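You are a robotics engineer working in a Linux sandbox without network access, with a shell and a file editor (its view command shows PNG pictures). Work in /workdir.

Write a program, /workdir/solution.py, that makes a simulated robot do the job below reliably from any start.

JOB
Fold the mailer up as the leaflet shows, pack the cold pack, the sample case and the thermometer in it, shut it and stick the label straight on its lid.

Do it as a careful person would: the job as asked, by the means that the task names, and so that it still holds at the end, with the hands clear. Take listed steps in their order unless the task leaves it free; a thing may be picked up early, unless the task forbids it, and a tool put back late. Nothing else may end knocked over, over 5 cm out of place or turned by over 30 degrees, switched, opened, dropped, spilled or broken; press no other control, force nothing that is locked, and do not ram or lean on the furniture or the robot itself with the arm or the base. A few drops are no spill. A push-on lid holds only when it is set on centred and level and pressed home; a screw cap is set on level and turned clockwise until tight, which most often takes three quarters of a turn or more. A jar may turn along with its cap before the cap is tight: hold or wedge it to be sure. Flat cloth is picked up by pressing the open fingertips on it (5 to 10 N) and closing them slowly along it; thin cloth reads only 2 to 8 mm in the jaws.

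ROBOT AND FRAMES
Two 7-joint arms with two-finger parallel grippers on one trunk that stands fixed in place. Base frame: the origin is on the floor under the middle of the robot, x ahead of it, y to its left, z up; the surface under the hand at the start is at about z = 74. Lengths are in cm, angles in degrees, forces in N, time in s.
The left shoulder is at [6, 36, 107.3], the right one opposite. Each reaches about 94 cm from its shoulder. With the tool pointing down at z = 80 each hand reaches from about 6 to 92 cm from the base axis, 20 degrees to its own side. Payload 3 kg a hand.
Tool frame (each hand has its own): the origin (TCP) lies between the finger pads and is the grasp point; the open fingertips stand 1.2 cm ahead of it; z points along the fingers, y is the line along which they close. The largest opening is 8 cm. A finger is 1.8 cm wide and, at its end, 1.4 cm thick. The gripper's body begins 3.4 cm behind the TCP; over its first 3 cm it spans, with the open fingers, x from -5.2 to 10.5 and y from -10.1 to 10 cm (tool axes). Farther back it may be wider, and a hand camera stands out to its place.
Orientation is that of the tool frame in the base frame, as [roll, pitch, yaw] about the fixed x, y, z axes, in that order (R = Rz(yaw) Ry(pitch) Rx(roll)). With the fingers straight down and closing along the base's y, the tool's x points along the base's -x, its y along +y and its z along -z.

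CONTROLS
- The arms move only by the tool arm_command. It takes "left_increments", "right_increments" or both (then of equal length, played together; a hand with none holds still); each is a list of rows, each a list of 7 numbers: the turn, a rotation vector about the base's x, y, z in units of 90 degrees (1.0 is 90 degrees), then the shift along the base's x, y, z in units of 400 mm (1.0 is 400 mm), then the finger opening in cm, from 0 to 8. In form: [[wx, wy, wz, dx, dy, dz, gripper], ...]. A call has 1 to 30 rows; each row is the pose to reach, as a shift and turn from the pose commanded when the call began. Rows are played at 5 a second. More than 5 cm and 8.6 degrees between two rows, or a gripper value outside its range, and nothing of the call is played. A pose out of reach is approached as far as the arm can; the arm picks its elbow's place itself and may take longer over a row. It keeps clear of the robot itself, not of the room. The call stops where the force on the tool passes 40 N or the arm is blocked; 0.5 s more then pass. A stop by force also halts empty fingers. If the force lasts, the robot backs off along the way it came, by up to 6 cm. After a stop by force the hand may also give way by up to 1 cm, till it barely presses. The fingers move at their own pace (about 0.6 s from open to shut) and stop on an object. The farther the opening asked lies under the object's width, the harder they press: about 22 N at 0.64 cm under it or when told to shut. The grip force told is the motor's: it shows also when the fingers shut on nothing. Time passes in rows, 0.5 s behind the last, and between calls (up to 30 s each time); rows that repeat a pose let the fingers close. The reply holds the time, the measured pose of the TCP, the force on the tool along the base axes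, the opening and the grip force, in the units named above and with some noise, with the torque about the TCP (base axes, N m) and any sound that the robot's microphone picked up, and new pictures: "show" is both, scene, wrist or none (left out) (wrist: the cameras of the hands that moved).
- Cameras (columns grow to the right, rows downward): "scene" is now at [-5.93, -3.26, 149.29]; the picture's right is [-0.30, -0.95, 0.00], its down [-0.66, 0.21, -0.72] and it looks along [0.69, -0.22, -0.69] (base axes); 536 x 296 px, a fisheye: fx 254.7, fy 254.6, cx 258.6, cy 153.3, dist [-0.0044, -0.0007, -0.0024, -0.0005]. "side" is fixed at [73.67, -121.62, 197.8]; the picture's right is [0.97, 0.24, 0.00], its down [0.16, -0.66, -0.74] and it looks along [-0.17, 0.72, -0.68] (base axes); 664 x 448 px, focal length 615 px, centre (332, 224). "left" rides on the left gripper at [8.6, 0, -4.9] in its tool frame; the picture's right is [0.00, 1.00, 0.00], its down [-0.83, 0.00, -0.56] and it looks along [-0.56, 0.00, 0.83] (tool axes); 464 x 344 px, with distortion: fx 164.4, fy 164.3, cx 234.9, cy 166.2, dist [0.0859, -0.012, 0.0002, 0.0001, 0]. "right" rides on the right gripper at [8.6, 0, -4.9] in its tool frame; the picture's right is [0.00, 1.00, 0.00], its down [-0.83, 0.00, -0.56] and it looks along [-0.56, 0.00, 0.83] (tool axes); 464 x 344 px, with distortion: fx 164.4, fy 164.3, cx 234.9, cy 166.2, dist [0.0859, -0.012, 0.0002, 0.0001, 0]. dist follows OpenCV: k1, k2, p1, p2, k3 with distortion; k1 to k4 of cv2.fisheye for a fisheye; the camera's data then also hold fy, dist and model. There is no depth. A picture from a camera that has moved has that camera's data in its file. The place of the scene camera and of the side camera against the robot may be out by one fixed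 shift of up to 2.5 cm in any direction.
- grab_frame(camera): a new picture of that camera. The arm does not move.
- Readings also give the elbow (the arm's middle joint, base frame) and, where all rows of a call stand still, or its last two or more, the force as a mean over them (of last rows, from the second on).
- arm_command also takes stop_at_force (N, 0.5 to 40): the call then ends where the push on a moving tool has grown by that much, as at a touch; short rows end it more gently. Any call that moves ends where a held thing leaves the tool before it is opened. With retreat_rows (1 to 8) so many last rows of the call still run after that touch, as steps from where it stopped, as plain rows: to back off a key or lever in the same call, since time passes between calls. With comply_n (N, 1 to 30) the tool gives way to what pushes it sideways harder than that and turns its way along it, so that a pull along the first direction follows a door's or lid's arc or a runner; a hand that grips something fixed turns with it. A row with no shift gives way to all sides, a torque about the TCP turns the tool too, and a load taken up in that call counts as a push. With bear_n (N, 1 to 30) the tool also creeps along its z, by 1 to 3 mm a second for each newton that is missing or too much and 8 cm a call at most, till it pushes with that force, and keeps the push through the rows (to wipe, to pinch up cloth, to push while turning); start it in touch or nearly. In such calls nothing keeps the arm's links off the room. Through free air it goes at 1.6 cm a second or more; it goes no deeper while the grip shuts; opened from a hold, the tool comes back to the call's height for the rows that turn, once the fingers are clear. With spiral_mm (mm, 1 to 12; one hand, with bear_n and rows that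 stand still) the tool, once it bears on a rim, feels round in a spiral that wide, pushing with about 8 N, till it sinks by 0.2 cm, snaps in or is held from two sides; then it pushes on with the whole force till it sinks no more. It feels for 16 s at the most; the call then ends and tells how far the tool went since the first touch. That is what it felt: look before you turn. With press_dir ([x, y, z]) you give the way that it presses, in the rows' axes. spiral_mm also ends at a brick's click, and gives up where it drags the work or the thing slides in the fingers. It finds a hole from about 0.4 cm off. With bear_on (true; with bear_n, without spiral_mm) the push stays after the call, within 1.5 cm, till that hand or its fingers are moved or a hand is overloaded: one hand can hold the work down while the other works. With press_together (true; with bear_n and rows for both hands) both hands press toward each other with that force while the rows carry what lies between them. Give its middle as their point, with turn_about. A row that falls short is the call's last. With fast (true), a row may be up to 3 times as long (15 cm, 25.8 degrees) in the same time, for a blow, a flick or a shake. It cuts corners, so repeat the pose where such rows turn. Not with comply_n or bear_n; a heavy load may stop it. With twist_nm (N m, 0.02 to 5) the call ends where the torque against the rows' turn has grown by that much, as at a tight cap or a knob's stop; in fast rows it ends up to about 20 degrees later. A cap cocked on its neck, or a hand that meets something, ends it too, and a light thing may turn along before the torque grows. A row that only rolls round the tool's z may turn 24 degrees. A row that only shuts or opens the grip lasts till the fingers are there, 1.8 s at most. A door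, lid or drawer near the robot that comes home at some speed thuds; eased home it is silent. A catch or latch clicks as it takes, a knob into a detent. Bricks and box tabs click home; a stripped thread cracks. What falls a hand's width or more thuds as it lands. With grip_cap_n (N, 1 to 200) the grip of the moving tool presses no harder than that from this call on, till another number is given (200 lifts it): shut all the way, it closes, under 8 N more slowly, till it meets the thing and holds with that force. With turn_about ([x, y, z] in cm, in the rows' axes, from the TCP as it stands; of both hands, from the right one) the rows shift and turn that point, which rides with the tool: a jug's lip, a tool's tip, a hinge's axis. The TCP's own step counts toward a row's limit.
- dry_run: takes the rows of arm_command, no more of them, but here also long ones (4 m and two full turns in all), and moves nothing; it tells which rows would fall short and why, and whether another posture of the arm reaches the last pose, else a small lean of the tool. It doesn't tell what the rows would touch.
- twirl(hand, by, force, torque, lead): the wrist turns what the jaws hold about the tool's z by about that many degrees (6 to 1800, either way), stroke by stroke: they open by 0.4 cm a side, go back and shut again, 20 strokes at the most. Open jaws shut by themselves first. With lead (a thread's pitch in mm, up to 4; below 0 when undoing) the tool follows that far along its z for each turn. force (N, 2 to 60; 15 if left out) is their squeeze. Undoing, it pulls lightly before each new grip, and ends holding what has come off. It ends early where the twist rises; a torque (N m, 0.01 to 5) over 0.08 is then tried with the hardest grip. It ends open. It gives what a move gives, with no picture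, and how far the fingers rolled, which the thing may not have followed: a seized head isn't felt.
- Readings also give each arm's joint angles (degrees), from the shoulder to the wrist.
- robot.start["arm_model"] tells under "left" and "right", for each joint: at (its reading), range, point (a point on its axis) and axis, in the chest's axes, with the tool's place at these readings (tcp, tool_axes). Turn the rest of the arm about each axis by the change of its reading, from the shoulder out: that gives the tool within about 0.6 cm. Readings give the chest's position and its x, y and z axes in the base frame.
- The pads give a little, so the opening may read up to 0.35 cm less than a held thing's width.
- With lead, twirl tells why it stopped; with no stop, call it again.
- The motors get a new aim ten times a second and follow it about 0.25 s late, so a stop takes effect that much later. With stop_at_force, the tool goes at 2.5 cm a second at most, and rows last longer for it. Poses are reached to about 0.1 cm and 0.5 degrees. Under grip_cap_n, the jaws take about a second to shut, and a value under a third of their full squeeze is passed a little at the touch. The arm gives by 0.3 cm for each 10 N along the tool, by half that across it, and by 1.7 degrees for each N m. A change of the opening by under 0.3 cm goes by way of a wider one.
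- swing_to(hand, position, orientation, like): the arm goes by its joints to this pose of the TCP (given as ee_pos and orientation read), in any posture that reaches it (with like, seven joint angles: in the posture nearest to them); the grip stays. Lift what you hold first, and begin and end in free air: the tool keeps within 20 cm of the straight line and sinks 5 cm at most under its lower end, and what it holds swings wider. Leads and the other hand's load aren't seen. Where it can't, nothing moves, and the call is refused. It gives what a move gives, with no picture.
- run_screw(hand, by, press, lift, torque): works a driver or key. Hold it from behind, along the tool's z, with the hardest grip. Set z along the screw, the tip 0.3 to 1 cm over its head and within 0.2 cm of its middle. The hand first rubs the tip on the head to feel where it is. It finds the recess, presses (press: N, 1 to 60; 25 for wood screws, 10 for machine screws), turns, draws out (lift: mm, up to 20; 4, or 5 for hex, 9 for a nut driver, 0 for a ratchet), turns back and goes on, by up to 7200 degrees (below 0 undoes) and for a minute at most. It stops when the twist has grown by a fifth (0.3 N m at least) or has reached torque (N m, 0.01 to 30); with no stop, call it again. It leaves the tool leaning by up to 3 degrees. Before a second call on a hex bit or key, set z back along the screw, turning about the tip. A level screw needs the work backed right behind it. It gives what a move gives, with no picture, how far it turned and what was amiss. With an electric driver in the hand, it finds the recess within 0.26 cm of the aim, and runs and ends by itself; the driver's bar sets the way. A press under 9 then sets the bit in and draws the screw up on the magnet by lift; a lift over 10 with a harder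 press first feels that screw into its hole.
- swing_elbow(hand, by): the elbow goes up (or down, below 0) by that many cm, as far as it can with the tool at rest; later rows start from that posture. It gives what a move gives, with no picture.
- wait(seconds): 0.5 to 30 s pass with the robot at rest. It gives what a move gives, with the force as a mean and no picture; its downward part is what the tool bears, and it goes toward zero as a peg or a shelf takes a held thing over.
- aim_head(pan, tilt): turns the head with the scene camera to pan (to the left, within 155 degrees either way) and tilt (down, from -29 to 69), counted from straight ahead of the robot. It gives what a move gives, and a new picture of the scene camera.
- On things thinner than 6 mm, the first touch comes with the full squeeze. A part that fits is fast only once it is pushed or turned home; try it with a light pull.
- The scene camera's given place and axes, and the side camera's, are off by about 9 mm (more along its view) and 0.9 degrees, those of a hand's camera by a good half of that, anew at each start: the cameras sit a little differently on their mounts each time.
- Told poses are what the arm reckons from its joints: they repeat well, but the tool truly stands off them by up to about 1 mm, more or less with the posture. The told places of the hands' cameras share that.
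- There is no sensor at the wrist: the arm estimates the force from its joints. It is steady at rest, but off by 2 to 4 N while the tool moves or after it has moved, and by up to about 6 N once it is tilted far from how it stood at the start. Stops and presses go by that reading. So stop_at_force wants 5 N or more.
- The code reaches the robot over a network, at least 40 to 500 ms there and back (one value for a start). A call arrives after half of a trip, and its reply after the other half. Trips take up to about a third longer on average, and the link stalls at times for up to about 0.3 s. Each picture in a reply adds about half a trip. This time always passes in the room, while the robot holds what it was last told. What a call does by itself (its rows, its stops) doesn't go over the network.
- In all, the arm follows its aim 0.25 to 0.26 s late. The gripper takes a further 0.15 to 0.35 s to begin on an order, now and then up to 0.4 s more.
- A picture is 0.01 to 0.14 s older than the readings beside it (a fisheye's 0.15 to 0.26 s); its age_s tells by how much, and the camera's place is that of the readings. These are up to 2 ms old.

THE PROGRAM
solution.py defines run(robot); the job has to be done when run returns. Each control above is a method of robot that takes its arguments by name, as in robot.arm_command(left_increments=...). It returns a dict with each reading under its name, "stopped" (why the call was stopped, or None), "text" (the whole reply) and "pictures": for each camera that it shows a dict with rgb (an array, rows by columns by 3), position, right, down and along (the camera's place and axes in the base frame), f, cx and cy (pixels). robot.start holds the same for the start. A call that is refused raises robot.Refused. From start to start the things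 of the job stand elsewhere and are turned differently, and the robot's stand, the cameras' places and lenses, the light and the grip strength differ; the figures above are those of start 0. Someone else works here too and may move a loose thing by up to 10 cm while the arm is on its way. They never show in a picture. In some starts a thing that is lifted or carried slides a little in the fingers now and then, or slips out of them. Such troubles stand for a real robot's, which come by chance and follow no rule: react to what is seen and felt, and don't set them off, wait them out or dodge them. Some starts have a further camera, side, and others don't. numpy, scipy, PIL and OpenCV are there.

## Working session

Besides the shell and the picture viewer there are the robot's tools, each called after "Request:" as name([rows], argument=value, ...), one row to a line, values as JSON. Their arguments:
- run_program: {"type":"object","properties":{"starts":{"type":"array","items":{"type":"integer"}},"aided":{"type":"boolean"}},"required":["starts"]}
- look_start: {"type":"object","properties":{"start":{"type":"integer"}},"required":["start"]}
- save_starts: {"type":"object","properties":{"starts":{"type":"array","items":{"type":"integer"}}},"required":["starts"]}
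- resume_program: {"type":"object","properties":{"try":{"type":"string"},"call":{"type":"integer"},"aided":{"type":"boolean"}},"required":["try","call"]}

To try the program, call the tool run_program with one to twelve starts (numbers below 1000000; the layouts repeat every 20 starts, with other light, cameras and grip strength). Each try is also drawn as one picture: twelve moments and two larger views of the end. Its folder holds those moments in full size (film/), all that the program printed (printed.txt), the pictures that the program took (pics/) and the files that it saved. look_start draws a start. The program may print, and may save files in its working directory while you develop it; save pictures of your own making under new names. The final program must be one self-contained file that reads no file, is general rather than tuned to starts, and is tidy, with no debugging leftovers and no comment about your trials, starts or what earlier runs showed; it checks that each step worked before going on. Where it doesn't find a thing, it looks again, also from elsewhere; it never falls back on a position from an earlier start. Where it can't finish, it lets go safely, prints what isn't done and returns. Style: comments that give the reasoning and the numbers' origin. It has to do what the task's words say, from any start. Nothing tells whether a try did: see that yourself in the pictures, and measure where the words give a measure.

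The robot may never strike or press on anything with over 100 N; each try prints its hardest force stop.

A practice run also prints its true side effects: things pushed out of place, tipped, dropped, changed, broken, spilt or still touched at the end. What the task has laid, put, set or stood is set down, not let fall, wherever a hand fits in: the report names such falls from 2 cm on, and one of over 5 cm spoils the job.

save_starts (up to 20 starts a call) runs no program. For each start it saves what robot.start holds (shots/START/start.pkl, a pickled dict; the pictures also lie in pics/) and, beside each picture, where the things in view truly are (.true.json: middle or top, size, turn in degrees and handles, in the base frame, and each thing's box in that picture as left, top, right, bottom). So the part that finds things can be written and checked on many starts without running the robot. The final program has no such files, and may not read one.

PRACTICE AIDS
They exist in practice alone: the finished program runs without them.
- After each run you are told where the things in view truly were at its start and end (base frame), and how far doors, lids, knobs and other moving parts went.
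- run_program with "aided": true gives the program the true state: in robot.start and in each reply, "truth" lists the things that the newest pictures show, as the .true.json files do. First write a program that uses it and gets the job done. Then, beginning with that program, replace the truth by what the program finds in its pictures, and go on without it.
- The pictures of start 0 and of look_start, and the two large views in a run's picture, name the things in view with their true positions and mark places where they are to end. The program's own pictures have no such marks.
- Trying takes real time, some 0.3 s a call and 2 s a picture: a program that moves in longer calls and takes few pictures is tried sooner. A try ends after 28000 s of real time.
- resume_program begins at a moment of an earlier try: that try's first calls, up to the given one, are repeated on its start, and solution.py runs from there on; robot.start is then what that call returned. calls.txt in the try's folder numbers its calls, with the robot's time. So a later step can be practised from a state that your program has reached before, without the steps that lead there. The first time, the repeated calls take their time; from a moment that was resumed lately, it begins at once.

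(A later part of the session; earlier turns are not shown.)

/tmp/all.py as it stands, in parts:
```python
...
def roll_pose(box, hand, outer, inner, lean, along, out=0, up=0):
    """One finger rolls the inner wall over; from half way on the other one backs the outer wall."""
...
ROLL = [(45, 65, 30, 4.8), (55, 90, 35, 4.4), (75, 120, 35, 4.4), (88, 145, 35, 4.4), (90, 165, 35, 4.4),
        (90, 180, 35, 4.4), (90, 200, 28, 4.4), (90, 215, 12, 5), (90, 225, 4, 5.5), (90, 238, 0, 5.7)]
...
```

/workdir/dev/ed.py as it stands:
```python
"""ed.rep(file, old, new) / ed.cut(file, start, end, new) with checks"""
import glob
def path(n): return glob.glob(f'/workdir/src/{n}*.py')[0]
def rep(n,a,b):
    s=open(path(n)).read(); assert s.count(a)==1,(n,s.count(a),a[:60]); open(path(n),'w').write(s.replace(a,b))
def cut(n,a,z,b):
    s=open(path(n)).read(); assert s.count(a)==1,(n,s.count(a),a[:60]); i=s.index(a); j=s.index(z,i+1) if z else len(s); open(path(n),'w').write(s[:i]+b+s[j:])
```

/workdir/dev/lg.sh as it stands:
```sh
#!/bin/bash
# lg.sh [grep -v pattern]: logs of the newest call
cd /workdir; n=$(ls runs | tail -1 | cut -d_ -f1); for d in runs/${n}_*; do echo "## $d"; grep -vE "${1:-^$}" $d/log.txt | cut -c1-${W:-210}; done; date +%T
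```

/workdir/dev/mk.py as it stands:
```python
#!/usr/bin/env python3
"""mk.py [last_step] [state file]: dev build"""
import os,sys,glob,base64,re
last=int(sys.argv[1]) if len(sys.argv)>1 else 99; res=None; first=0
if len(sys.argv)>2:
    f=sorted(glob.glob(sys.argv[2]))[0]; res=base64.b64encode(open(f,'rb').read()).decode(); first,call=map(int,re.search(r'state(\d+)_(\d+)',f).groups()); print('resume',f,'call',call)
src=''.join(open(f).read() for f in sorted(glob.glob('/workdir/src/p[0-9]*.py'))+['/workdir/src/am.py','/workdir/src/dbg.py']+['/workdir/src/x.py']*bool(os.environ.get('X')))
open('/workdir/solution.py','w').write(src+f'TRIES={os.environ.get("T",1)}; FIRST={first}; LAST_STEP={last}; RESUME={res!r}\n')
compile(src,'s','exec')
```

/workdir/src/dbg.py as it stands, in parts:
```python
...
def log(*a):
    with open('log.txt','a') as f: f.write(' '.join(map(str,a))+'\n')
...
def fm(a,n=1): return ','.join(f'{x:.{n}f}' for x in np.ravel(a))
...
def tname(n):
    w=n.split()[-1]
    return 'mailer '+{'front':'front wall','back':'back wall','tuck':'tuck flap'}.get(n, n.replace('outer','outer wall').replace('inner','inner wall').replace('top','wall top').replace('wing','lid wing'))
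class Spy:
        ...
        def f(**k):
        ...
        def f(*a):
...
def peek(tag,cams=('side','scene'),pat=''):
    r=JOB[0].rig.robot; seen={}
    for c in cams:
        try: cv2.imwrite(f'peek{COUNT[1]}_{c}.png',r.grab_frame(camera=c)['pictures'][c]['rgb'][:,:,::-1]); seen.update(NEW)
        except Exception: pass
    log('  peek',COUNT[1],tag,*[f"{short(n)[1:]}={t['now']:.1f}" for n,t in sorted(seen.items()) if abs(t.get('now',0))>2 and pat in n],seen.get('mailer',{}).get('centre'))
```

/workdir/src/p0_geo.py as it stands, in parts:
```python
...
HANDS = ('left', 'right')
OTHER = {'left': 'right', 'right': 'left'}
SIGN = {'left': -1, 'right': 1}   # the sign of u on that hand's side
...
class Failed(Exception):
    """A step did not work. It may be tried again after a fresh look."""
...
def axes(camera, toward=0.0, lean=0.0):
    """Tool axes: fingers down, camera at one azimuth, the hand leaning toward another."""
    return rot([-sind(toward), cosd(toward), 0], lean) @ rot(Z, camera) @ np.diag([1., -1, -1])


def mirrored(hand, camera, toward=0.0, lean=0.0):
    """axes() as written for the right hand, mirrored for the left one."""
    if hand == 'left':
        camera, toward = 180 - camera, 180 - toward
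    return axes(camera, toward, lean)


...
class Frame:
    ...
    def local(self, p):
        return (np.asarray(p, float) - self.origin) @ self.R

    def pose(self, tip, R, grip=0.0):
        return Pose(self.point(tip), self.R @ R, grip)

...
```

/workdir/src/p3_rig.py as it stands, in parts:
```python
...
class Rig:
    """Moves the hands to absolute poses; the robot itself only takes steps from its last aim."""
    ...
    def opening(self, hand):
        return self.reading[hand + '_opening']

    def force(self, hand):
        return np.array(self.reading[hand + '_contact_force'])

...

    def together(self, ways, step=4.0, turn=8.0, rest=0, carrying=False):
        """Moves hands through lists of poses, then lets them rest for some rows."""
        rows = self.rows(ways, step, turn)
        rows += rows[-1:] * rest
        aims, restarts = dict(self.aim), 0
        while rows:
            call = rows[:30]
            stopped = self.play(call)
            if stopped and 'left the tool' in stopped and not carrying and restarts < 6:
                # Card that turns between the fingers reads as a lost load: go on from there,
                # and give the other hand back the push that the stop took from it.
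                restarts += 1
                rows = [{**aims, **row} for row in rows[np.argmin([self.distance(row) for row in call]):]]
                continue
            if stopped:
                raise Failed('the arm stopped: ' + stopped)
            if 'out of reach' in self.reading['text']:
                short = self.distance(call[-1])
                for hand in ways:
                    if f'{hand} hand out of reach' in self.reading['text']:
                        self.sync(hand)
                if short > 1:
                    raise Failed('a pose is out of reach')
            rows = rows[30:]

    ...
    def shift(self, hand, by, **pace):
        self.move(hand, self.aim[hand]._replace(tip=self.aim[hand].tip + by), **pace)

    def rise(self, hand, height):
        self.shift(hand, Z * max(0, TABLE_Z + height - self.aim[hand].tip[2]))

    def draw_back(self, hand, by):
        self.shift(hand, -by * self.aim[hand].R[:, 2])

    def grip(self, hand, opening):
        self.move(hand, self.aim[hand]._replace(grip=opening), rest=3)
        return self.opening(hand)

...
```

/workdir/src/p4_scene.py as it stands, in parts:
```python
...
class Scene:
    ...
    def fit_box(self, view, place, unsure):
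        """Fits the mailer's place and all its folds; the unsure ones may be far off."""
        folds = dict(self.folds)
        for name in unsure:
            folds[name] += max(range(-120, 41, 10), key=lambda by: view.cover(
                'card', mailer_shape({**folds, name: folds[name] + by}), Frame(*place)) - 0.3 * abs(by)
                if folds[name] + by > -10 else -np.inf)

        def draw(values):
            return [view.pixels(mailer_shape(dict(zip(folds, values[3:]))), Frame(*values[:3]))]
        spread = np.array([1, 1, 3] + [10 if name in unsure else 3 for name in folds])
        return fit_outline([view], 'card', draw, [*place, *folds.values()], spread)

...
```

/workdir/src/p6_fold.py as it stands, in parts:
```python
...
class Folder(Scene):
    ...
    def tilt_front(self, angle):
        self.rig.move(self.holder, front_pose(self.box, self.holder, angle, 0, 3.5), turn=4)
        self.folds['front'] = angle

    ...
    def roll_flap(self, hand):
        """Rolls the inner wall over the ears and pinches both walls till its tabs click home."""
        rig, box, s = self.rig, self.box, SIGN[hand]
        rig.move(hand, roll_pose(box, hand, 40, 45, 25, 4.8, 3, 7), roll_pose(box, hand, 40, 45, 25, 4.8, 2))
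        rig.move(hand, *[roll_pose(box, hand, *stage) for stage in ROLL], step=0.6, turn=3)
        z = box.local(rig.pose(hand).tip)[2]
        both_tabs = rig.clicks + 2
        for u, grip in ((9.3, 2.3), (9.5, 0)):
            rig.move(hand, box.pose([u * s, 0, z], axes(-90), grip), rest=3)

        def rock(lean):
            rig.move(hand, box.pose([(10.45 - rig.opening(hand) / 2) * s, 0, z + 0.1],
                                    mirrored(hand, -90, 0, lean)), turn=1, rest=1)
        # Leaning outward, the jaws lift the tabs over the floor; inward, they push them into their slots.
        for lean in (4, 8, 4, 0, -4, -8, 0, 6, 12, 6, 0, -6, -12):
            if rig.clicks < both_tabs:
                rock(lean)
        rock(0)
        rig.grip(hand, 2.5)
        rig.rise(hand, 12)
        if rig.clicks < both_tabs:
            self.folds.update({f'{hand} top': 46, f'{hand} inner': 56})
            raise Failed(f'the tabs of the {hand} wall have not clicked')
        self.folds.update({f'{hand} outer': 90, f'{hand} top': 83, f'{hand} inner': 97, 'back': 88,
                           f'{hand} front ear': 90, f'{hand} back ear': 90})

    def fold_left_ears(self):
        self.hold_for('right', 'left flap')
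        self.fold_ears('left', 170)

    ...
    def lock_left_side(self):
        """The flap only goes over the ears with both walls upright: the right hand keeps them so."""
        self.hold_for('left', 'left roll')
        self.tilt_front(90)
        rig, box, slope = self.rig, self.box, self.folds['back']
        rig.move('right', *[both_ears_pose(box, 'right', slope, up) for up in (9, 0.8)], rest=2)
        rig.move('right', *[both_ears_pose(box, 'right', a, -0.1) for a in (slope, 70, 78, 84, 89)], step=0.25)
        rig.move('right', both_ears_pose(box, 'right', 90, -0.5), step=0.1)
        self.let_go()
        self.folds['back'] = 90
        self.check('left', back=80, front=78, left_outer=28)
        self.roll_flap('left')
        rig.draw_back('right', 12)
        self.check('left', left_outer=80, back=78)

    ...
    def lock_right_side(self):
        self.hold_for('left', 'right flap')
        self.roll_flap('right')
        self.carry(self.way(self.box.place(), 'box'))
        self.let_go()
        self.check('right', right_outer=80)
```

```bash
cd /workdir
cat > src/x.py <<'E'
_m=Rig.move
def move(s,hand,*a,**k):
    _m(s,hand,*a,**k)
    if any(f.name=='roll_flap' for f in traceback.extract_stack()) and s.aim[hand].grip<3:
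        b=JOB[0].box; p=s.pose(hand); z=b.R.T@p.R[:,2]
        peek(f'lean{np.degrees(np.arcsin(-z[0]*SIGN[hand])):.0f} {fm(b.local(p.tip),2)} o{s.opening(hand)} f{fm(s.force(hand),0)}',('side','scene','left','right'),hand+' '); 
Rig.move=move
E
X=1 T=1 dev/mk.py 7 'runs/060_start22/state7_*'
```

```text
resume runs/060_start22/state7_233.pkl call 233
```

Request:
resume_program(try="060_start22", call=233, aided=true)

```text
start 22: the program ran to its end; ended at 524 s after 112 calls; force stops 1, the hardest at 40 N; side effects: send box right front ear is still touched; send box right back ear is still touched; picture: runs/061_start22/film.png
truly, at the start (base frame, cm): mailer middle [52.9, -2.3, 74.1], turned -90.0 degrees; cold pack middle [56.8, 33.9, 74.9], turned 95.0 degrees; mailer inside top [53.3, -2.3, 74.3], turned -90.0 degrees; sample case middle [69.3, 25.7, 75.0], turned -29.0 degrees; thermometer middle [67.8, 41.1, 74.8], turned 145.0 degrees; label middle [60.2, -29.9, 81.5], turned -124.0 degrees; mailer right wall top middle [52.8, -19.3, 74.1], turned to 0.0 degrees (shut 90.0, open 0.0); mailer right outer wall middle [52.8, -15.8, 74.1], turned to 0.0 degrees (shut 90.0, open 0.0); mailer right inner wall middle [52.7, -22.8, 74.1], turned to 0.0 degrees (shut 90.0, open 0.0); mailer right front ear middle [43.4, -15.1, 74.1], turned to -0.0 degrees (shut 90.0, open 0.0); mailer right back ear middle [62.2, -15.3, 74.1], turned to 0.0 degrees (shut 90.0, open 0.0); label feeder middle [63.1, -31.9, 77.7], turned -124.0 degrees; mailer front wall middle [43.4, -2.3, 74.1], turned to 0.0 degrees (shut 90.0, open 0.0); mailer back wall middle [62.4, -2.4, 74.1], turned to -0.0 degrees (shut 90.0, open 0.0); mailer right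 lid wing middle [71.9, -14.0, 74.1], turned to 0.0 degrees (shut 90.0, open 0.0); mailer left inner wall middle [53.0, 18.1, 74.1], turned to 0.0 degrees (shut 90.0, open 0.0)
truly, at the end (base frame, cm): mailer middle [48.0, -2.7, 74.7], turned -91.0 degrees; cold pack middle [57.3, 40.0, 74.9], turned 95.0 degrees; mailer inside top [48.4, -2.7, 74.9], turned -91.0 degrees; sample case middle [70.9, 30.9, 75.0], turned -29.0 degrees; thermometer middle [67.8, 41.1, 74.8], turned 145.0 degrees; label middle [60.2, -29.9, 81.5], turned -124.0 degrees; mailer right back ear middle [51.6, -13.9, 77.1], turned to 68.5 degrees (shut 90.0, open 0.0); mailer right front ear middle [44.1, -14.1, 77.1], turned to 62.7 degrees (shut 90.0, open 0.0); mailer left inner wall middle [48.1, 8.1, 81.6], turned to 66.2 degrees (shut 90.0, open 0.0); mailer right outer wall middle [47.9, -16.2, 74.1], turned to 3.3 degrees (shut 90.0, open 0.0); mailer left lid wing middle [54.4, 8.1, 88.0], turned to -1.3 degrees (shut 90.0, open 0.0); mailer right wall top middle [47.9, -19.6, 74.2], turned to 0.2 degrees (shut 90.0, open 0.0); mailer left wall top middle [48.2, 11.3, 80.7], turned to 50.7 degrees (shut 90.0, open 0.0); mailer right lid wing middle [54.2, -15.0, 86.7], turned to -1.3 degrees (shut 90.0, open 0.0); mailer left front ear middle [44.6, 7.3, 78.3], turned to 87.7 degrees (shut 90.0, open 0.0); mailer left back ear middle [51.6, 7.2, 78.3], turned to 88.0 degrees (shut 90.0, open 0.0)
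truly, parts that move: mailer right wall top turns from 90 (shut) to 0 (open) degrees: 0 at the start, -2.4 to 0.2 on the way, 0.2 at the end; mailer right outer wall turns from 90 (shut) to 0 (open) degrees: 0 at the start, -5.3 to 3.3 on the way, 3.3 at the end; mailer right inner wall turns from 90 (shut) to 0 (open) degrees: 0 at the start, -2.1 to 0 on the way, -0.2 at the end; mailer right front ear turns from 90 (shut) to 0 (open) degrees: -0 at the start, -0 to 129.5 on the way, 62.7 at the end; mailer right back ear turns from 90 (shut) to 0 (open) degrees: 0 at the start, 0 to 138.1 on the way, 68.5 at the end; mailer front wall turns from 90 (shut) to 0 (open) degrees: 0 at the start, -19.6 to 121.5 on the way, 90.8 at the end; mailer back wall turns from 90 (shut) to 0 (open) degrees: -0 at the start, -0 to 136 on the way, 91.1 at the end; mailer right lid wing turns from 90 (shut) to 0 (open) degrees: 0 at the start, -1.4 to 0.4 on the way, -1.3 at the end
```

```bash
cd /workdir; dev/lg.sh | sed -E 's/LBE=[0-9.]+ |LFE=[0-9.]+ //g'
```

```text
## runs/061_start22
== 7 lock the left side call 233 t=430
  k28r 0.99 48,-3,-90 err -0.2,0.1,0.0 F=70/70 B=57/58 LFE=90/87 LBE=90/85 LO=44/42 LT=6/6 RFE=66/66
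  k29l 1.00 48,-3,-90 err -0.0,-0.0,-0.3 F=92/91 B=90/91 LO=43 RBE=67/68
  peek 256 lean0 -9.23,0.00,3.20 o2.34 f-0,1,1 LIW=57.5 LOW=90.4 LWT=99.1 [48.0, -3.1, 74.2]
  peek 261 lean1 -9.53,0.03,3.36 o1.82 f1,1,3 LIW=76.6 LOW=89.7 LWT=87.6 [48.0, -3.1, 74.2]
  peek 266 lean4 -9.74,0.03,3.38 o1.27 f0,8,2 LIW=98.9 LOW=89.5 LWT=73.5 [48.0, -3.1, 74.2]
  peek 271 lean7 -9.86,0.03,3.36 o1.04 f2,-0,2 LIW=111.0 LOW=90.0 LWT=69.0 [48.0, -3.1, 74.1]
  peek 276 lean3 -9.92,0.02,3.35 o0.96 f2,-2,0 LIW=110.2 LOW=90.0 LWT=69.8 [48.0, -3.1, 74.1]
  peek 281 lean0 -9.98,0.01,3.35 o0.91 f1,0,1 LIW=109.8 LOW=90.0 LWT=70.2 [48.0, -3.1, 74.2]
  peek 286 lean-3 -10.00,0.03,3.47 o0.91 f-0,4,5 LIW=109.9 LOW=90.0 LWT=70.2 [48.0, -3.1, 74.2]
  peek 291 lean-7 -10.03,0.08,3.49 o1.01 f0,3,5 LIW=109.8 LOW=90.4 LWT=70.3 [48.0, -3.1, 74.2]
  peek 296 lean-0 -9.96,0.03,3.35 o0.86 f2,-1,1 LIW=118.1 LOW=90.4 LWT=61.5 [48.0, -3.1, 74.2]
  peek 301 lean5 -9.94,-0.00,3.33 o0.96 f2,-4,1 LIW=120.3 LOW=90.4 LWT=59.2 [48.0, -3.0, 74.1]
  peek 306 lean10 -9.92,-0.03,3.31 o1.12 f2,-3,1 LIW=120.8 LOW=90.4 LWT=58.7 [48.0, -3.0, 74.1]
  peek 311 lean5 -10.01,-0.01,3.25 o0.99 f1,3,-1 LIW=112.3 LOW=90.1 LWT=67.7 [48.0, -3.0, 74.1]
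  peek 316 lean0 -10.04,-0.01,3.34 o0.91 f1,5,1 LIW=111.1 LOW=90.0 LWT=68.9 [48.0, -3.0, 74.2]
  peek 321 lean-5 -10.05,0.07,3.54 o0.96 f1,5,4 LIW=110.7 LOW=90.1 LWT=69.4 [48.0, -3.0, 74.3]
  peek 326 lean-11 -10.04,0.05,3.48 o1.12 f1,7,6 LIW=106.3 LOW=90.4 LWT=73.9 [48.0, -3.1, 74.3]
  peek 331 lean-0 -9.93,0.03,3.28 o0.86 f1,0,0 LIW=119.9 LOW=90.4 LWT=59.6 [48.0, -3.1, 74.2]
  peek 336 lean0 -9.91,0.02,3.30 o2.47 f1,-1,-1 LIW=103.1 LOW=89.1 LWT=62.7 [48.0, -3.1, 74.2]
  peek 341 lean0 -9.91,0.01,11.97 o2.47 f1,1,0 LIW=66.2 LOW=50.6 LWT=50.7 [48.0, -2.7, 74.7]
FAIL Failed('the tabs of the left wall have not clicked') lock_left_side:1232 roll_flap:1204
  truth BW=91 FW=91 LIW=66 LOW=51 LWT=51 RBE=68 RFE=63 ROW=3 [48.0, -2.7, 74.7] -91.0
18:33:16
```

```bash
cd /workdir/dev; cat > e.py <<'E'
from ed import *
cut('p6',"        def rock(lean):","        rig.grip(hand, 2.5)","""        def jaws(lean, z, grip=0):
            if rig.clicks < both_tabs:
                rig.move(hand, box.pose([(10.45 - rig.opening(hand) / 2) * s, 0, z],
                                        mirrored(hand, -90, 0, lean), grip), step=0.3, turn=1, rest=2)
        for lean in (4, 8, 4, 0, 12, 6, 0):   # rocking the wall outward lifts its tabs over the floor
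            jaws(lean, z + 0.1)
            if lean == 0 and rig.opening(hand) < 1.1:
                break
        jaws(0, z, 1.4)
        for z in (1.95, 1.8, 1.65):   # the hand's body bears on the wall while the tabs pass their slots
            jaws(0, z, 1.4)
            jaws(0, z)
""")
E
python3 e.py; cd ..; X=1 T=1 dev/mk.py 7 'runs/060_start22/state7_*'
```

```text
resume runs/060_start22/state7_233.pkl call 233
```

Request:
resume_program(try="060_start22", call=233, aided=true)

```text
start 22: the program ran to its end; ended at 514 s after 98 calls; force stops 0; side effects: send box right back ear is still touched; picture: runs/062_start22/film.png
truly, at the start (base frame, cm): mailer middle [52.9, -2.3, 74.1], turned -90.0 degrees; cold pack middle [56.8, 33.9, 74.9], turned 95.0 degrees; mailer inside top [53.3, -2.3, 74.3], turned -90.0 degrees; sample case middle [69.3, 25.7, 75.0], turned -29.0 degrees; thermometer middle [67.8, 41.1, 74.8], turned 145.0 degrees; label middle [60.2, -29.9, 81.5], turned -124.0 degrees; mailer right wall top middle [52.8, -19.3, 74.1], turned to 0.0 degrees (shut 90.0, open 0.0); mailer right outer wall middle [52.8, -15.8, 74.1], turned to 0.0 degrees (shut 90.0, open 0.0); mailer right inner wall middle [52.7, -22.8, 74.1], turned to 0.0 degrees (shut 90.0, open 0.0); mailer right front ear middle [43.4, -15.1, 74.1], turned to -0.0 degrees (shut 90.0, open 0.0); mailer right back ear middle [62.2, -15.3, 74.1], turned to 0.0 degrees (shut 90.0, open 0.0); label feeder middle [63.1, -31.9, 77.7], turned -124.0 degrees; mailer front wall middle [43.4, -2.3, 74.1], turned to 0.0 degrees (shut 90.0, open 0.0); mailer back wall middle [62.4, -2.4, 74.1], turned to -0.0 degrees (shut 90.0, open 0.0); mailer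 right lid wing middle [71.9, -14.0, 74.1], turned to 0.0 degrees (shut 90.0, open 0.0); mailer left inner wall middle [53.0, 18.1, 74.1], turned to 0.0 degrees (shut 90.0, open 0.0)
truly, at the end (base frame, cm): mailer middle [48.2, -3.2, 74.5], turned -90.0 degrees; cold pack middle [57.3, 40.0, 74.9], turned 95.0 degrees; mailer inside top [48.6, -3.2, 74.7], turned -90.0 degrees; sample case middle [70.9, 30.9, 75.0], turned -29.0 degrees; thermometer middle [67.8, 41.1, 74.8], turned 145.0 degrees; label middle [60.2, -29.9, 81.5], turned -124.0 degrees; mailer right back ear middle [51.7, -14.1, 77.1], turned to 74.3 degrees (shut 90.0, open 0.0); mailer right front ear middle [43.9, -14.6, 77.5], turned to 62.7 degrees (shut 90.0, open 0.0); mailer left wall top middle [48.2, 6.8, 81.3], turned to 68.5 degrees (shut 90.0, open 0.0); mailer right outer wall middle [48.1, -16.7, 74.2], turned to 2.3 degrees (shut 90.0, open 0.0); mailer left lid wing middle [54.4, 7.9, 87.6], turned to -1.4 degrees (shut 90.0, open 0.0); mailer right wall top middle [48.1, -20.2, 74.2], turned to 0.0 degrees (shut 90.0, open 0.0); mailer left inner wall middle [48.2, 4.7, 78.9], turned to 77.1 degrees (shut 90.0, open 0.0); mailer right lid wing middle [54.4, -15.2, 86.8], turned to -1.5 degrees (shut 90.0, open 0.0); mailer left outer wall middle [48.2, 7.1, 78.1], turned to 88.1 degrees (shut 90.0, open 0.0); mailer left front ear middle [44.2, 6.7, 78.3], turned to 89.2 degrees (shut 90.0, open 0.0)
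truly, parts that move: mailer right wall top turns from 90 (shut) to 0 (open) degrees: 0 at the start, -0.1 to 0 on the way, 0 at the end; mailer right outer wall turns from 90 (shut) to 0 (open) degrees: 0 at the start, 0 to 2.3 on the way, 2.3 at the end; mailer right inner wall turns from 90 (shut) to 0 (open) degrees: 0 at the start, -0.2 to 0 on the way, -0.2 at the end; mailer right front ear turns from 90 (shut) to 0 (open) degrees: -0 at the start, -0 to 66.4 on the way, 62.7 at the end; mailer right back ear turns from 90 (shut) to 0 (open) degrees: 0 at the start, 0 to 76.1 on the way, 74.3 at the end; mailer front wall turns from 90 (shut) to 0 (open) degrees: 0 at the start, 0 to 90.7 on the way, 90.7 at the end; mailer back wall turns from 90 (shut) to 0 (open) degrees: -0 at the start, -0 to 91.7 on the way, 91.7 at the end; mailer right lid wing turns from 90 (shut) to 0 (open) degrees: 0 at the start, -1.5 to 0 on the way, -1.5 at the end
```

```bash
cd /workdir; dev/lg.sh | sed -E 's/LBE=[0-9.]+ |LFE=[0-9.]+ //g'
```

```text
## runs/062_start22
== 7 lock the left side call 233 t=430
  k28r 0.99 48,-3,-90 err -0.1,0.2,-0.0 F=70/70 B=58/58 LFE=90/87 LBE=90/85 LO=44/42 LT=6/6 RFE=66/66
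  k29l 1.00 48,-3,-90 err -0.1,-0.1,-0.4 F=130/91 B=90/92 LO=43 RBE=67/68
   TEXT 251 lock_left_side:1236 roll_flap:1186 stopped in row 17 (left hand): the held thing left the tool; the commanded pose is now the measured one
  peek 257 lean-0 -9.26,-0.03,3.26 o2.29 f1,2,1 LIW=58.0 LOW=90.4 LWT=99.0 [48.1, -3.2, 74.2]
  peek 262 lean1 -9.50,0.05,3.47 o1.77 f1,1,2 LIW=75.4 LOW=89.4 LWT=88.8 [48.1, -3.2, 74.2]
  peek 267 lean4 -9.68,0.05,3.39 o1.35 f1,6,3 LIW=94.8 LOW=89.3 LWT=76.0 [48.1, -3.3, 74.1]
  peek 272 lean7 -9.74,0.06,3.45 o1.09 f1,2,3 LIW=110.6 LOW=90.0 LWT=69.5 [48.1, -3.3, 74.1]
  peek 277 lean3 -9.81,0.05,3.43 o0.94 f1,-4,1 LIW=109.8 LOW=89.9 LWT=70.3 [48.1, -3.3, 74.1]
  peek 282 lean0 -9.87,0.01,3.39 o0.91 f2,-3,4 LIW=109.2 LOW=89.9 LWT=70.8 [48.1, -3.3, 74.1]
  peek 287 lean0 -9.93,-0.00,3.27 o1.43 f2,-1,0 LIW=104.3 LOW=89.6 LWT=70.5 [48.1, -3.2, 74.2]
  peek 292 lean0 -9.87,0.05,2.23 o0.91 f-1,6,4 LIW=104.6 LOW=89.9 LWT=69.6 [48.1, -3.3, 74.1]
  peek 297 lean0 -9.86,0.06,2.25 o0.91 f0,-1,9 LIW=110.9 LOW=90.0 LWT=69.1 [48.2, -3.3, 74.1]
  peek 302 lean0 -9.85,0.07,2.23 o1.43 f0,0,9 LIW=107.2 LOW=89.9 LWT=69.2 [48.2, -3.3, 74.1]
  peek 307 lean0 -9.76,0.07,2.25 o0.91 f0,3,10 LIW=110.4 LOW=90.0 LWT=69.6 [48.2, -3.4, 74.1]
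  peek 312 lean0 -9.76,0.10,2.23 o1.4 f0,-1,12 LIW=107.7 LOW=89.8 LWT=69.8 [48.2, -3.4, 74.1]
  peek 317 lean0 -9.66,0.11,2.23 o0.91 f-1,4,14 LIW=110.4 LOW=90.0 LWT=69.6 [48.2, -3.5, 74.1]
  peek 322 lean0 -9.64,0.09,2.26 o2.52 f1,-1,-0 LIW=99.9 LOW=89.6 LWT=69.7 [48.2, -3.5, 74.1]
  peek 327 lean-0 -9.74,-0.07,11.98 o2.5 f1,1,1 LIW=78.7 LOW=88.2 LWT=69.0 [48.2, -3.2, 74.5]
FAIL Failed('the tabs of the left wall have not clicked') lock_left_side:1236 roll_flap:1208
  truth BW=92 FW=91 LIW=77 LOW=88 LWT=68 RBE=74 RFE=63 ROW=2 [48.2, -3.2, 74.5] -90.0
18:37:35
```

```bash
cd /workdir/dev; cat > e.py <<'E'
from ed import *
cut('p6',"        jaws(0, z, 1.4)\n        for z","    def fold_left_ears","""        if not self.holder:   # pushed past upright, the front wall would keep the side's top from sinking
            rig.draw_back(OTHER[hand], 12)
        for lean in (-3, -6):   # leaning inward, the jaws push the tabs into their slots
            jaws(lean, z)
        jaws(-6, z, 1.4)
        for z in (1.95, 1.7):   # failing that, the hand's body bears on the wall's top
            jaws(0, z, 1.4)
            jaws(0, z)
        rig.grip(hand, 3)
        rig.rise(hand, 12)
        if rig.clicks < both_tabs:
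            self.folds.update({f'{hand} top': 46, f'{hand} inner': 60})
            raise Failed(f'the tabs of the {hand} wall have not clicked')
        self.folds.update({f'{hand} outer': 90, f'{hand} top': 83, f'{hand} inner': 97, 'back': 87,
                           'front': 86, f'{hand} front ear': 90, f'{hand} back ear': 90})

""")
rep('p6',"""        rig.draw_back('right', 12)
""","")
rep('p6',"""        self.roll_flap('right')
""","""        self.tilt_front(88)
        self.roll_flap('right')
""")
rep('p4','range(-120, 41, 10)','range(-120, 21, 10)')
E
python3 e.py; cd ..; X=1 T=1 dev/mk.py 10 'runs/060_start22/state7_*'
```

```text
resume runs/060_start22/state7_233.pkl call 233
```

Request:
resume_program(try="060_start22", call=233, aided=true)

```text
start 22: the program ran to its end; ended at 515 s after 94 calls; force stops 0; side effects: none; picture: runs/063_start22/film.png
truly, at the start (base frame, cm): mailer middle [52.9, -2.3, 74.1], turned -90.0 degrees; cold pack middle [56.8, 33.9, 74.9], turned 95.0 degrees; mailer inside top [53.3, -2.3, 74.3], turned -90.0 degrees; sample case middle [69.3, 25.7, 75.0], turned -29.0 degrees; thermometer middle [67.8, 41.1, 74.8], turned 145.0 degrees; label middle [60.2, -29.9, 81.5], turned -124.0 degrees; mailer right wall top middle [52.8, -19.3, 74.1], turned to 0.0 degrees (shut 90.0, open 0.0); mailer right outer wall middle [52.8, -15.8, 74.1], turned to 0.0 degrees (shut 90.0, open 0.0); mailer right inner wall middle [52.7, -22.8, 74.1], turned to 0.0 degrees (shut 90.0, open 0.0); mailer right front ear middle [43.4, -15.1, 74.1], turned to -0.0 degrees (shut 90.0, open 0.0); mailer right back ear middle [62.2, -15.3, 74.1], turned to 0.0 degrees (shut 90.0, open 0.0); label feeder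 middle [63.1, -31.9, 77.7], turned -124.0 degrees; mailer front wall middle [43.4, -2.3, 74.1], turned to 0.0 degrees (shut 90.0, open 0.0); mailer back wall middle [62.4, -2.4, 74.1], turned to -0.0 degrees (shut 90.0, open 0.0); mailer right lid wing middle [71.9, -14.0, 74.1], turned to 0.0 degrees (shut 90.0, open 0.0); mailer left inner wall middle [53.0, 18.1, 74.1], turned to 0.0 degrees (shut 90.0, open 0.0)
truly, at the end (base frame, cm): mailer middle [41.6, -3.9, 80.0], turned -83.0 degrees; cold pack middle [57.3, 40.0, 74.9], turned 95.0 degrees; mailer inside top [41.9, -3.9, 79.7], turned -83.0 degrees; sample case middle [70.9, 30.9, 75.0], turned -29.0 degrees; thermometer middle [67.8, 41.1, 74.8], turned 145.0 degrees; label middle [60.2, -29.9, 81.5], turned -124.0 degrees; mailer left inner wall middle [46.5, 8.1, 82.9], turned to 68.0 degrees (shut 90.0, open 0.0); mailer left front ear middle [41.7, 6.6, 86.4], turned to 81.5 degrees (shut 90.0, open 0.0); mailer left wall top middle [44.7, 10.7, 82.2], turned to 35.2 degrees (shut 90.0, open 0.0); mailer right front ear middle [44.1, -15.1, 86.7], turned to 60.4 degrees (shut 90.0, open 0.0); mailer left outer wall middle [42.4, 8.5, 81.0], turned to 52.9 degrees (shut 90.0, open 0.0); mailer left back ear middle [45.9, 7.0, 77.0], turned to 84.3 degrees (shut 90.0, open 0.0); mailer right wall top middle [43.7, -20.8, 80.1], turned to 0.8 degrees (shut 90.0, open 0.0); mailer right inner wall middle [44.3, -24.2, 80.1], turned to 0.6 degrees (shut 90.0, open 0.0); mailer right outer wall middle [43.2, -17.3, 80.0], turned to 1.1 degrees (shut 90.0, open 0.0); mailer front wall middle [40.8, -4.0, 88.3], turned to 62.7 degrees (shut 90.0, open 0.0)
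truly, parts that move: mailer right wall top turns from 90 (shut) to 0 (open) degrees: 0 at the start, -0.1 to 0.8 on the way, 0.8 at the end; mailer right outer wall turns from 90 (shut) to 0 (open) degrees: 0 at the start, 0 to 2.3 on the way, 1.1 at the end; mailer right inner wall turns from 90 (shut) to 0 (open) degrees: 0 at the start, -0.2 to 0.6 on the way, 0.6 at the end; mailer right front ear turns from 90 (shut) to 0 (open) degrees: -0 at the start, -0 to 65.7 on the way, 60.4 at the end; mailer right back ear turns from 90 (shut) to 0 (open) degrees: 0 at the start, 0 to 76.6 on the way, 72.3 at the end; mailer front wall turns from 90 (shut) to 0 (open) degrees: 0 at the start, 0 to 91 on the way, 62.7 at the end; mailer back wall turns from 90 (shut) to 0 (open) degrees: -0 at the start, -0 to 91.7 on the way, 82.3 at the end; mailer right lid wing turns from 90 (shut) to 0 (open) degrees: 0 at the start, -1.5 to 0 on the way, -1.4 at the end
```

```bash
cd /workdir; dev/lg.sh | sed -E 's/[LR]BE=[0-9.]+ |[LR]FE=[0-9.]+ //g'
```

```text
## runs/063_start22
== 7 lock the left side call 233 t=430
  k28r 0.99 48,-3,-90 err -0.2,0.0,0.0 F=70/70 B=57/58 LFE=90/87 LBE=90/85 LO=44/42 LT=6/6 RFE=66/66
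  k29l 1.00 48,-3,-90 err 0.0,-0.1,-0.3 F=98/91 B=91/92 LO=43 RBE=67/68
  peek 256 lean0 -9.31,0.03,3.27 o2.65 f1,-0,1 LIW=90.6 LOW=88.7 LWT=68.9 [48.0, -3.3, 74.2]
  peek 261 lean-0 -9.60,-0.01,3.20 o0.88 f0,2,0 LIW=113.6 LOW=90.1 LWT=66.3 [48.1, -3.5, 74.2]
  peek 266 lean3 -10.04,-0.04,3.22 o0.94 f1,-2,-1 LIW=118.3 LOW=90.3 LWT=61.4 [48.1, -3.0, 74.2]
  peek 271 lean6 -10.00,-0.03,3.31 o1.01 f2,1,-1 LIW=120.8 LOW=90.4 LWT=58.7 [48.1, -3.0, 74.2]
  peek 276 lean3 -9.96,-0.00,3.42 o0.96 f1,2,-2 LIW=118.9 LOW=90.4 LWT=60.7 [48.1, -3.0, 74.3]
  peek 281 lean-0 -10.00,0.02,3.36 o0.88 f1,-0,-0 LIW=118.0 LOW=90.3 LWT=61.7 [48.1, -3.1, 74.3]
  peek 286 lean30 17.66,0.24,15.19 o1.2 f-2,2,2 [48.1, -3.1, 74.3]
  peek 291 lean-2 -9.98,0.02,3.36 o0.88 f1,-1,1 LIW=116.4 LOW=90.4 LWT=63.3 [48.1, -3.1, 74.3]
  peek 296 lean-5 -9.95,-0.02,3.45 o0.94 f2,0,3 LIW=115.3 LOW=90.4 LWT=64.5 [48.1, -3.2, 74.3]
  peek 301 lean-6 -9.97,-0.05,3.29 o1.33 f1,0,0 LIW=120.8 LOW=90.4 LWT=54.3 [48.0, -3.1, 74.2]
  peek 306 lean0 -9.71,0.06,2.33 o1.46 f0,1,8 LIW=112.6 LOW=90.0 LWT=60.8 [48.1, -3.2, 74.1]
  peek 311 lean0 -9.56,0.08,2.30 o0.88 f3,-0,6 LIW=117.7 LOW=90.3 LWT=62.0 [48.2, -3.6, 74.2]
  peek 316 lean0 -9.75,0.09,2.27 o1.4 f0,-2,12 LIW=112.6 LOW=90.0 LWT=65.2 [48.1, -3.5, 74.4]
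  peek 321 lean0 -9.62,0.08,2.26 o0.88 f1,-2,8 LIW=113.2 LOW=90.1 LWT=66.7 [48.1, -3.5, 74.2]
FAIL Failed('the tabs of the left wall have not clicked') lock_left_side:1240 roll_flap:1212
  truth BW=82 FW=63 LIW=68 LOW=54 LWT=35 [41.6, -3.9, 80.0] -83.0
18:41:54
```

```bash
cd /workdir/dev; cat > e.py <<'E'
from ed import *
rep('p6',"""        rig.move(hand, *[roll_pose(box, hand, *stage) for stage in ROLL], step=0.6, turn=3)
""","""        rig.move(hand, *[roll_pose(box, hand, *stage) for stage in ROLL[:4]], step=0.6, turn=3)
        if not self.holder:   # pushed past upright, the end walls would get under the side's top
            rig.shift(OTHER[hand], 0.45 * Z, step=0.15)
        rig.move(hand, *[roll_pose(box, hand, *stage) for stage in ROLL[4:]], step=0.6, turn=3)
""")
rep('p6',"""        if not self.holder:   # pushed past upright, the front wall would keep the side's top from sinking
""","""        if not self.holder:
""")
E
python3 e.py; cd ..; cat > src/x.py <<'E'
_m=Rig.move
def move(s,hand,*a,**k):
    _m(s,hand,*a,**k)
    if any(f.name=='roll_flap' for f in traceback.extract_stack()):
        b=JOB[0].box; p=s.pose(hand); z=b.R.T@p.R[:,2]; seen={}
        for c in ('side','scene','left','right'):
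            try: s.robot.grab_frame(camera=c); seen.update(NEW)
            except Exception: pass
        sd='right' if JOB[0].holder else 'left'
        log(f'  p {hand[0]} lean{np.degrees(np.arcsin(-z[0]*SIGN[hand])):.0f} o{s.opening(hand)} fz{s.force("left")[2]:.0f},{s.force("right")[2]:.0f}',*[f"{seen.get(tname(n),{}).get('now',0):.1f}" for n in ('front','back',sd+' outer',sd+' top',sd+' inner')],fm(b.local(seen['mailer']['centre'])) if 'mailer' in seen else '')
Rig.move=move
E
X=1 T=1 dev/mk.py 10 'runs/060_start22/state7_*'
```

```text
resume runs/060_start22/state7_233.pkl call 233
```

Request:
resume_program(try="060_start22", call=233, aided=true)

```text
start 22: the program ran to its end; ended at 488 s after 51 calls; force stops 1, the hardest at 40 N; side effects: send box right back ear is still touched; send box left side is still touched; send box left inner is still touched; picture: runs/064_start22/film.png
truly, at the start (base frame, cm): mailer middle [52.9, -2.3, 74.1], turned -90.0 degrees; cold pack middle [56.8, 33.9, 74.9], turned 95.0 degrees; mailer inside top [53.3, -2.3, 74.3], turned -90.0 degrees; sample case middle [69.3, 25.7, 75.0], turned -29.0 degrees; thermometer middle [67.8, 41.1, 74.8], turned 145.0 degrees; label middle [60.2, -29.9, 81.5], turned -124.0 degrees; mailer right wall top middle [52.8, -19.3, 74.1], turned to 0.0 degrees (shut 90.0, open 0.0); mailer right outer wall middle [52.8, -15.8, 74.1], turned to 0.0 degrees (shut 90.0, open 0.0); mailer right inner wall middle [52.7, -22.8, 74.1], turned to 0.0 degrees (shut 90.0, open 0.0); mailer right front ear middle [43.4, -15.1, 74.1], turned to -0.0 degrees (shut 90.0, open 0.0); mailer right back ear middle [62.2, -15.3, 74.1], turned to 0.0 degrees (shut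 90.0, open 0.0); label feeder middle [63.1, -31.9, 77.7], turned -124.0 degrees; mailer front wall middle [43.4, -2.3, 74.1], turned to 0.0 degrees (shut 90.0, open 0.0); mailer back wall middle [62.4, -2.4, 74.1], turned to -0.0 degrees (shut 90.0, open 0.0); mailer right lid wing middle [71.9, -14.0, 74.1], turned to 0.0 degrees (shut 90.0, open 0.0); mailer left inner wall middle [53.0, 18.1, 74.1], turned to 0.0 degrees (shut 90.0, open 0.0)
truly, at the end (base frame, cm): mailer middle [48.0, -3.4, 74.2], turned -90.0 degrees; cold pack middle [57.3, 40.0, 74.9], turned 95.0 degrees; mailer inside top [48.4, -3.4, 74.3], turned -90.0 degrees; sample case middle [70.9, 30.9, 75.0], turned -29.0 degrees; thermometer middle [67.8, 41.1, 74.8], turned 145.0 degrees; label middle [60.2, -29.9, 81.5], turned -124.0 degrees; mailer left inner wall middle [48.0, 5.8, 77.6], turned to 97.1 degrees (shut 90.0, open 0.0); mailer left outer wall middle [48.0, 6.9, 77.3], turned to 89.8 degrees (shut 90.0, open 0.0); mailer left wall top middle [48.0, 6.6, 80.6], turned to 74.1 degrees (shut 90.0, open 0.0); mailer left front ear middle [44.1, 6.6, 77.5], turned to 90.5 degrees (shut 90.0, open 0.0); mailer right back ear middle [51.5, -14.3, 77.1], turned to 72.9 degrees (shut 90.0, open 0.0); mailer right front ear middle [43.7, -14.6, 77.5], turned to 64.6 degrees (shut 90.0, open 0.0); mailer right outer wall middle [47.9, -16.9, 74.2], turned to 0.8 degrees (shut 90.0, open 0.0); mailer right wall top middle [47.8, -20.4, 74.2], turned to -0.2 degrees (shut 90.0, open 0.0); mailer right lid wing middle [54.3, -15.0, 86.8], turned to -1.3 degrees (shut 90.0, open 0.0); mailer right inner wall middle [47.8, -23.8, 74.3], turned to -0.2 degrees (shut 90.0, open 0.0)
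truly, parts that move: mailer right wall top turns from 90 (shut) to 0 (open) degrees: 0 at the start, -0.2 to 0 on the way, -0.2 at the end; mailer right outer wall turns from 90 (shut) to 0 (open) degrees: 0 at the start, 0 to 2 on the way, 0.8 at the end; mailer right inner wall turns from 90 (shut) to 0 (open) degrees: 0 at the start, -0.2 to 0 on the way, -0.2 at the end; mailer right front ear turns from 90 (shut) to 0 (open) degrees: -0 at the start, -0 to 68.9 on the way, 64.6 at the end; mailer right back ear turns from 90 (shut) to 0 (open) degrees: 0 at the start, 0 to 74.7 on the way, 72.9 at the end; mailer front wall turns from 90 (shut) to 0 (open) degrees: 0 at the start, 0 to 90.7 on the way, 90.7 at the end; mailer back wall turns from 90 (shut) to 0 (open) degrees: -0 at the start, -0 to 91.6 on the way, 91.6 at the end; mailer right lid wing turns from 90 (shut) to 0 (open) degrees: 0 at the start, -1.5 to 0 on the way, -1.3 at the end
```

```bash
cd /workdir; dev/lg.sh '^  k'
```

```text
## runs/064_start22
== 7 lock the left side call 233 t=430
  p l lean25 o3.98 fz-2,13 0.0 91.6 41.7 5.8 1.2 -0.1,-0.0,0.2
  p l lean35 o3.95 fz-0,11 0.0 0.0 90.4 42.1 12.0 -0.1,0.1,0.4
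  p r lean30 o1.17 fz-1,5 0.0 0.0 90.4 42.0 10.6 -0.0,-0.0,0.3
  p l lean-0 o3.25 fz1,7 0.0 0.0 88.8 97.9 49.9 0.3,-0.0,0.1
   TEXT 269 lock_left_side:1243 roll_flap:1193 stopped in row 4 (left hand): the held thing left the tool; the commanded pose is now the measured one
  p l lean-0 o2.34 fz2,6 0.0 0.0 90.4 98.7 57.9 -0.0,-0.0,0.1
  p l lean1 o1.79 fz4,5 0.0 0.0 90.2 86.3 77.8 0.1,-0.0,0.1
   TEXT 280 lock_left_side:1243 roll_flap:1200 stopped in row 3 (right hand): the force on the tool passed its limit at 40 N (the readings are from after the stop); the commanded pose is now the measured one
FAIL Failed('the arm stopped: stopped in row 3 (right hand): the force on the tool passed its limit at 40 N (the readings are from after the stop); the commanded pose is now the measured one') lock_left_side:12
  truth BW=92 FW=91 LBE=90 LFE=90 LIW=97 LOW=90 LWT=74 RBE=73 RFE=65 [48.0, -3.4, 74.2] -90.0
18:45:20
```

```bash
cd /workdir/dev; cat > e.py <<'E'
from ed import *
rep('p6',"""        if not self.holder:
            rig.draw_back(OTHER[hand], 12)
""","")
rep('p6',"""        for u, grip in ((9.3, 2.3), (9.5, 0)):
            rig.move(hand, box.pose([u * s, 0, z], axes(-90), grip), rest=3)
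""","""        rig.move(hand, box.pose([9.3 * s, 0, z], axes(-90), 2.3), rest=3)
        if not self.holder:   # the ears are caught now
            rig.draw_back(OTHER[hand], 12)
        rig.move(hand, box.pose([9.5 * s, 0, z], axes(-90)), rest=3)
""")
cut('p3',"            if stopped and 'left the tool'","                restarts += 1","""            # Card that turns between the fingers reads as a lost load, and card that slips under
            # a resting hand as a knock. Go on from there, and give that hand its push back.
            harmless = stopped and ('left the tool' in stopped or
                                    any(f'({hand} hand)' in stopped for hand in HANDS if hand not in ways))
            if harmless and restarts < 4:
""")
rep('p3',", rest=0, carrying=False):",", rest=0):")
E
python3 e.py; cd ..; X=1 T=1 dev/mk.py 10 'runs/060_start22/state7_*'
```

```text
resume runs/060_start22/state7_233.pkl call 233
```

Request:
resume_program(try="060_start22", call=233, aided=true)

```text
start 22: the program ran to its end; ended at 655 s after 228 calls; force stops 0; side effects: none; picture: runs/065_start22/film.png
truly, at the start (base frame, cm): mailer middle [52.9, -2.3, 74.1], turned -90.0 degrees; cold pack middle [56.8, 33.9, 74.9], turned 95.0 degrees; mailer inside top [53.3, -2.3, 74.3], turned -90.0 degrees; sample case middle [69.3, 25.7, 75.0], turned -29.0 degrees; thermometer middle [67.8, 41.1, 74.8], turned 145.0 degrees; label middle [60.2, -29.9, 81.5], turned -124.0 degrees; mailer right wall top middle [52.8, -19.3, 74.1], turned to 0.0 degrees (shut 90.0, open 0.0); mailer right outer wall middle [52.8, -15.8, 74.1], turned to 0.0 degrees (shut 90.0, open 0.0); mailer right inner wall middle [52.7, -22.8, 74.1], turned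 to 0.0 degrees (shut 90.0, open 0.0); mailer right front ear middle [43.4, -15.1, 74.1], turned to -0.0 degrees (shut 90.0, open 0.0); mailer right back ear middle [62.2, -15.3, 74.1], turned to 0.0 degrees (shut 90.0, open 0.0); label feeder middle [63.1, -31.9, 77.7], turned -124.0 degrees; mailer front wall middle [43.4, -2.3, 74.1], turned to 0.0 degrees (shut 90.0, open 0.0); mailer back wall middle [62.4, -2.4, 74.1], turned to -0.0 degrees (shut 90.0, open 0.0); mailer right lid wing middle [71.9, -14.0, 74.1], turned to 0.0 degrees (shut 90.0, open 0.0); mailer left inner wall middle [53.0, 18.1, 74.1], turned to 0.0 degrees (shut 90.0, open 0.0)
truly, at the end (base frame, cm): mailer middle [48.1, -3.2, 74.1], turned -90.0 degrees; cold pack middle [57.3, 40.0, 74.9], turned 95.0 degrees; mailer inside top [48.5, -3.2, 74.3], turned -90.0 degrees; sample case middle [70.9, 30.9, 75.0], turned -29.0 degrees; thermometer middle [67.8, 41.1, 74.8], turned 145.0 degrees; label middle [60.2, -29.9, 81.5], turned -124.0 degrees; mailer left wall top middle [48.0, 6.9, 80.5], turned to 80.5 degrees (shut 90.0, open 0.0); mailer left front ear middle [44.4, 6.8, 77.3], turned to 89.6 degrees (shut 90.0, open 0.0); mailer left lid wing middle [55.4, 8.4, 86.8], turned to -0.1 degrees (shut 90.0, open 0.0); mailer left inner wall middle [48.0, 6.5, 77.5], turned to 98.8 degrees (shut 90.0, open 0.0); mailer left outer wall middle [48.0, 7.2, 77.3], turned to 89.6 degrees (shut 90.0, open 0.0); mailer front wall middle [41.6, -3.2, 77.3], turned to 87.6 degrees (shut 90.0, open 0.0); mailer lid middle [55.4, -3.1, 86.7], turned to -0.2 degrees (shut 90.0, open 0.0); mailer tuck flap middle [56.1, -3.1, 95.7], turned to 0.0 degrees (shut 90.0, open 0.0); mailer left back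 ear middle [51.8, 6.9, 77.4], turned to 89.5 degrees (shut 90.0, open 0.0); mailer right lid wing middle [55.5, -14.7, 86.8], turned to -1.0 degrees (shut 90.0, open 0.0)
truly, parts that move: mailer right wall top turns from 90 (shut) to 0 (open) degrees: 0 at the start, -0.1 to 98.5 on the way, 79.9 at the end; mailer right outer wall turns from 90 (shut) to 0 (open) degrees: 0 at the start, 0 to 90.4 on the way, 89.6 at the end; mailer right inner wall turns from 90 (shut) to 0 (open) degrees: 0 at the start, -0.2 to 113.6 on the way, 99.3 at the end; mailer right front ear turns from 90 (shut) to 0 (open) degrees: -0 at the start, -0 to 172 on the way, 89.6 at the end; mailer right back ear turns from 90 (shut) to 0 (open) degrees: 0 at the start, 0 to 163.1 on the way, 89.5 at the end; mailer front wall turns from 90 (shut) to 0 (open) degrees: 0 at the start, 0 to 90.7 on the way, 87.6 at the end; mailer back wall turns from 90 (shut) to 0 (open) degrees: -0 at the start, -0 to 90.9 on the way, 85.9 at the end; mailer right lid wing turns from 90 (shut) to 0 (open) degrees: 0 at the start, -1.2 to 0 on the way, -1 at the end
```

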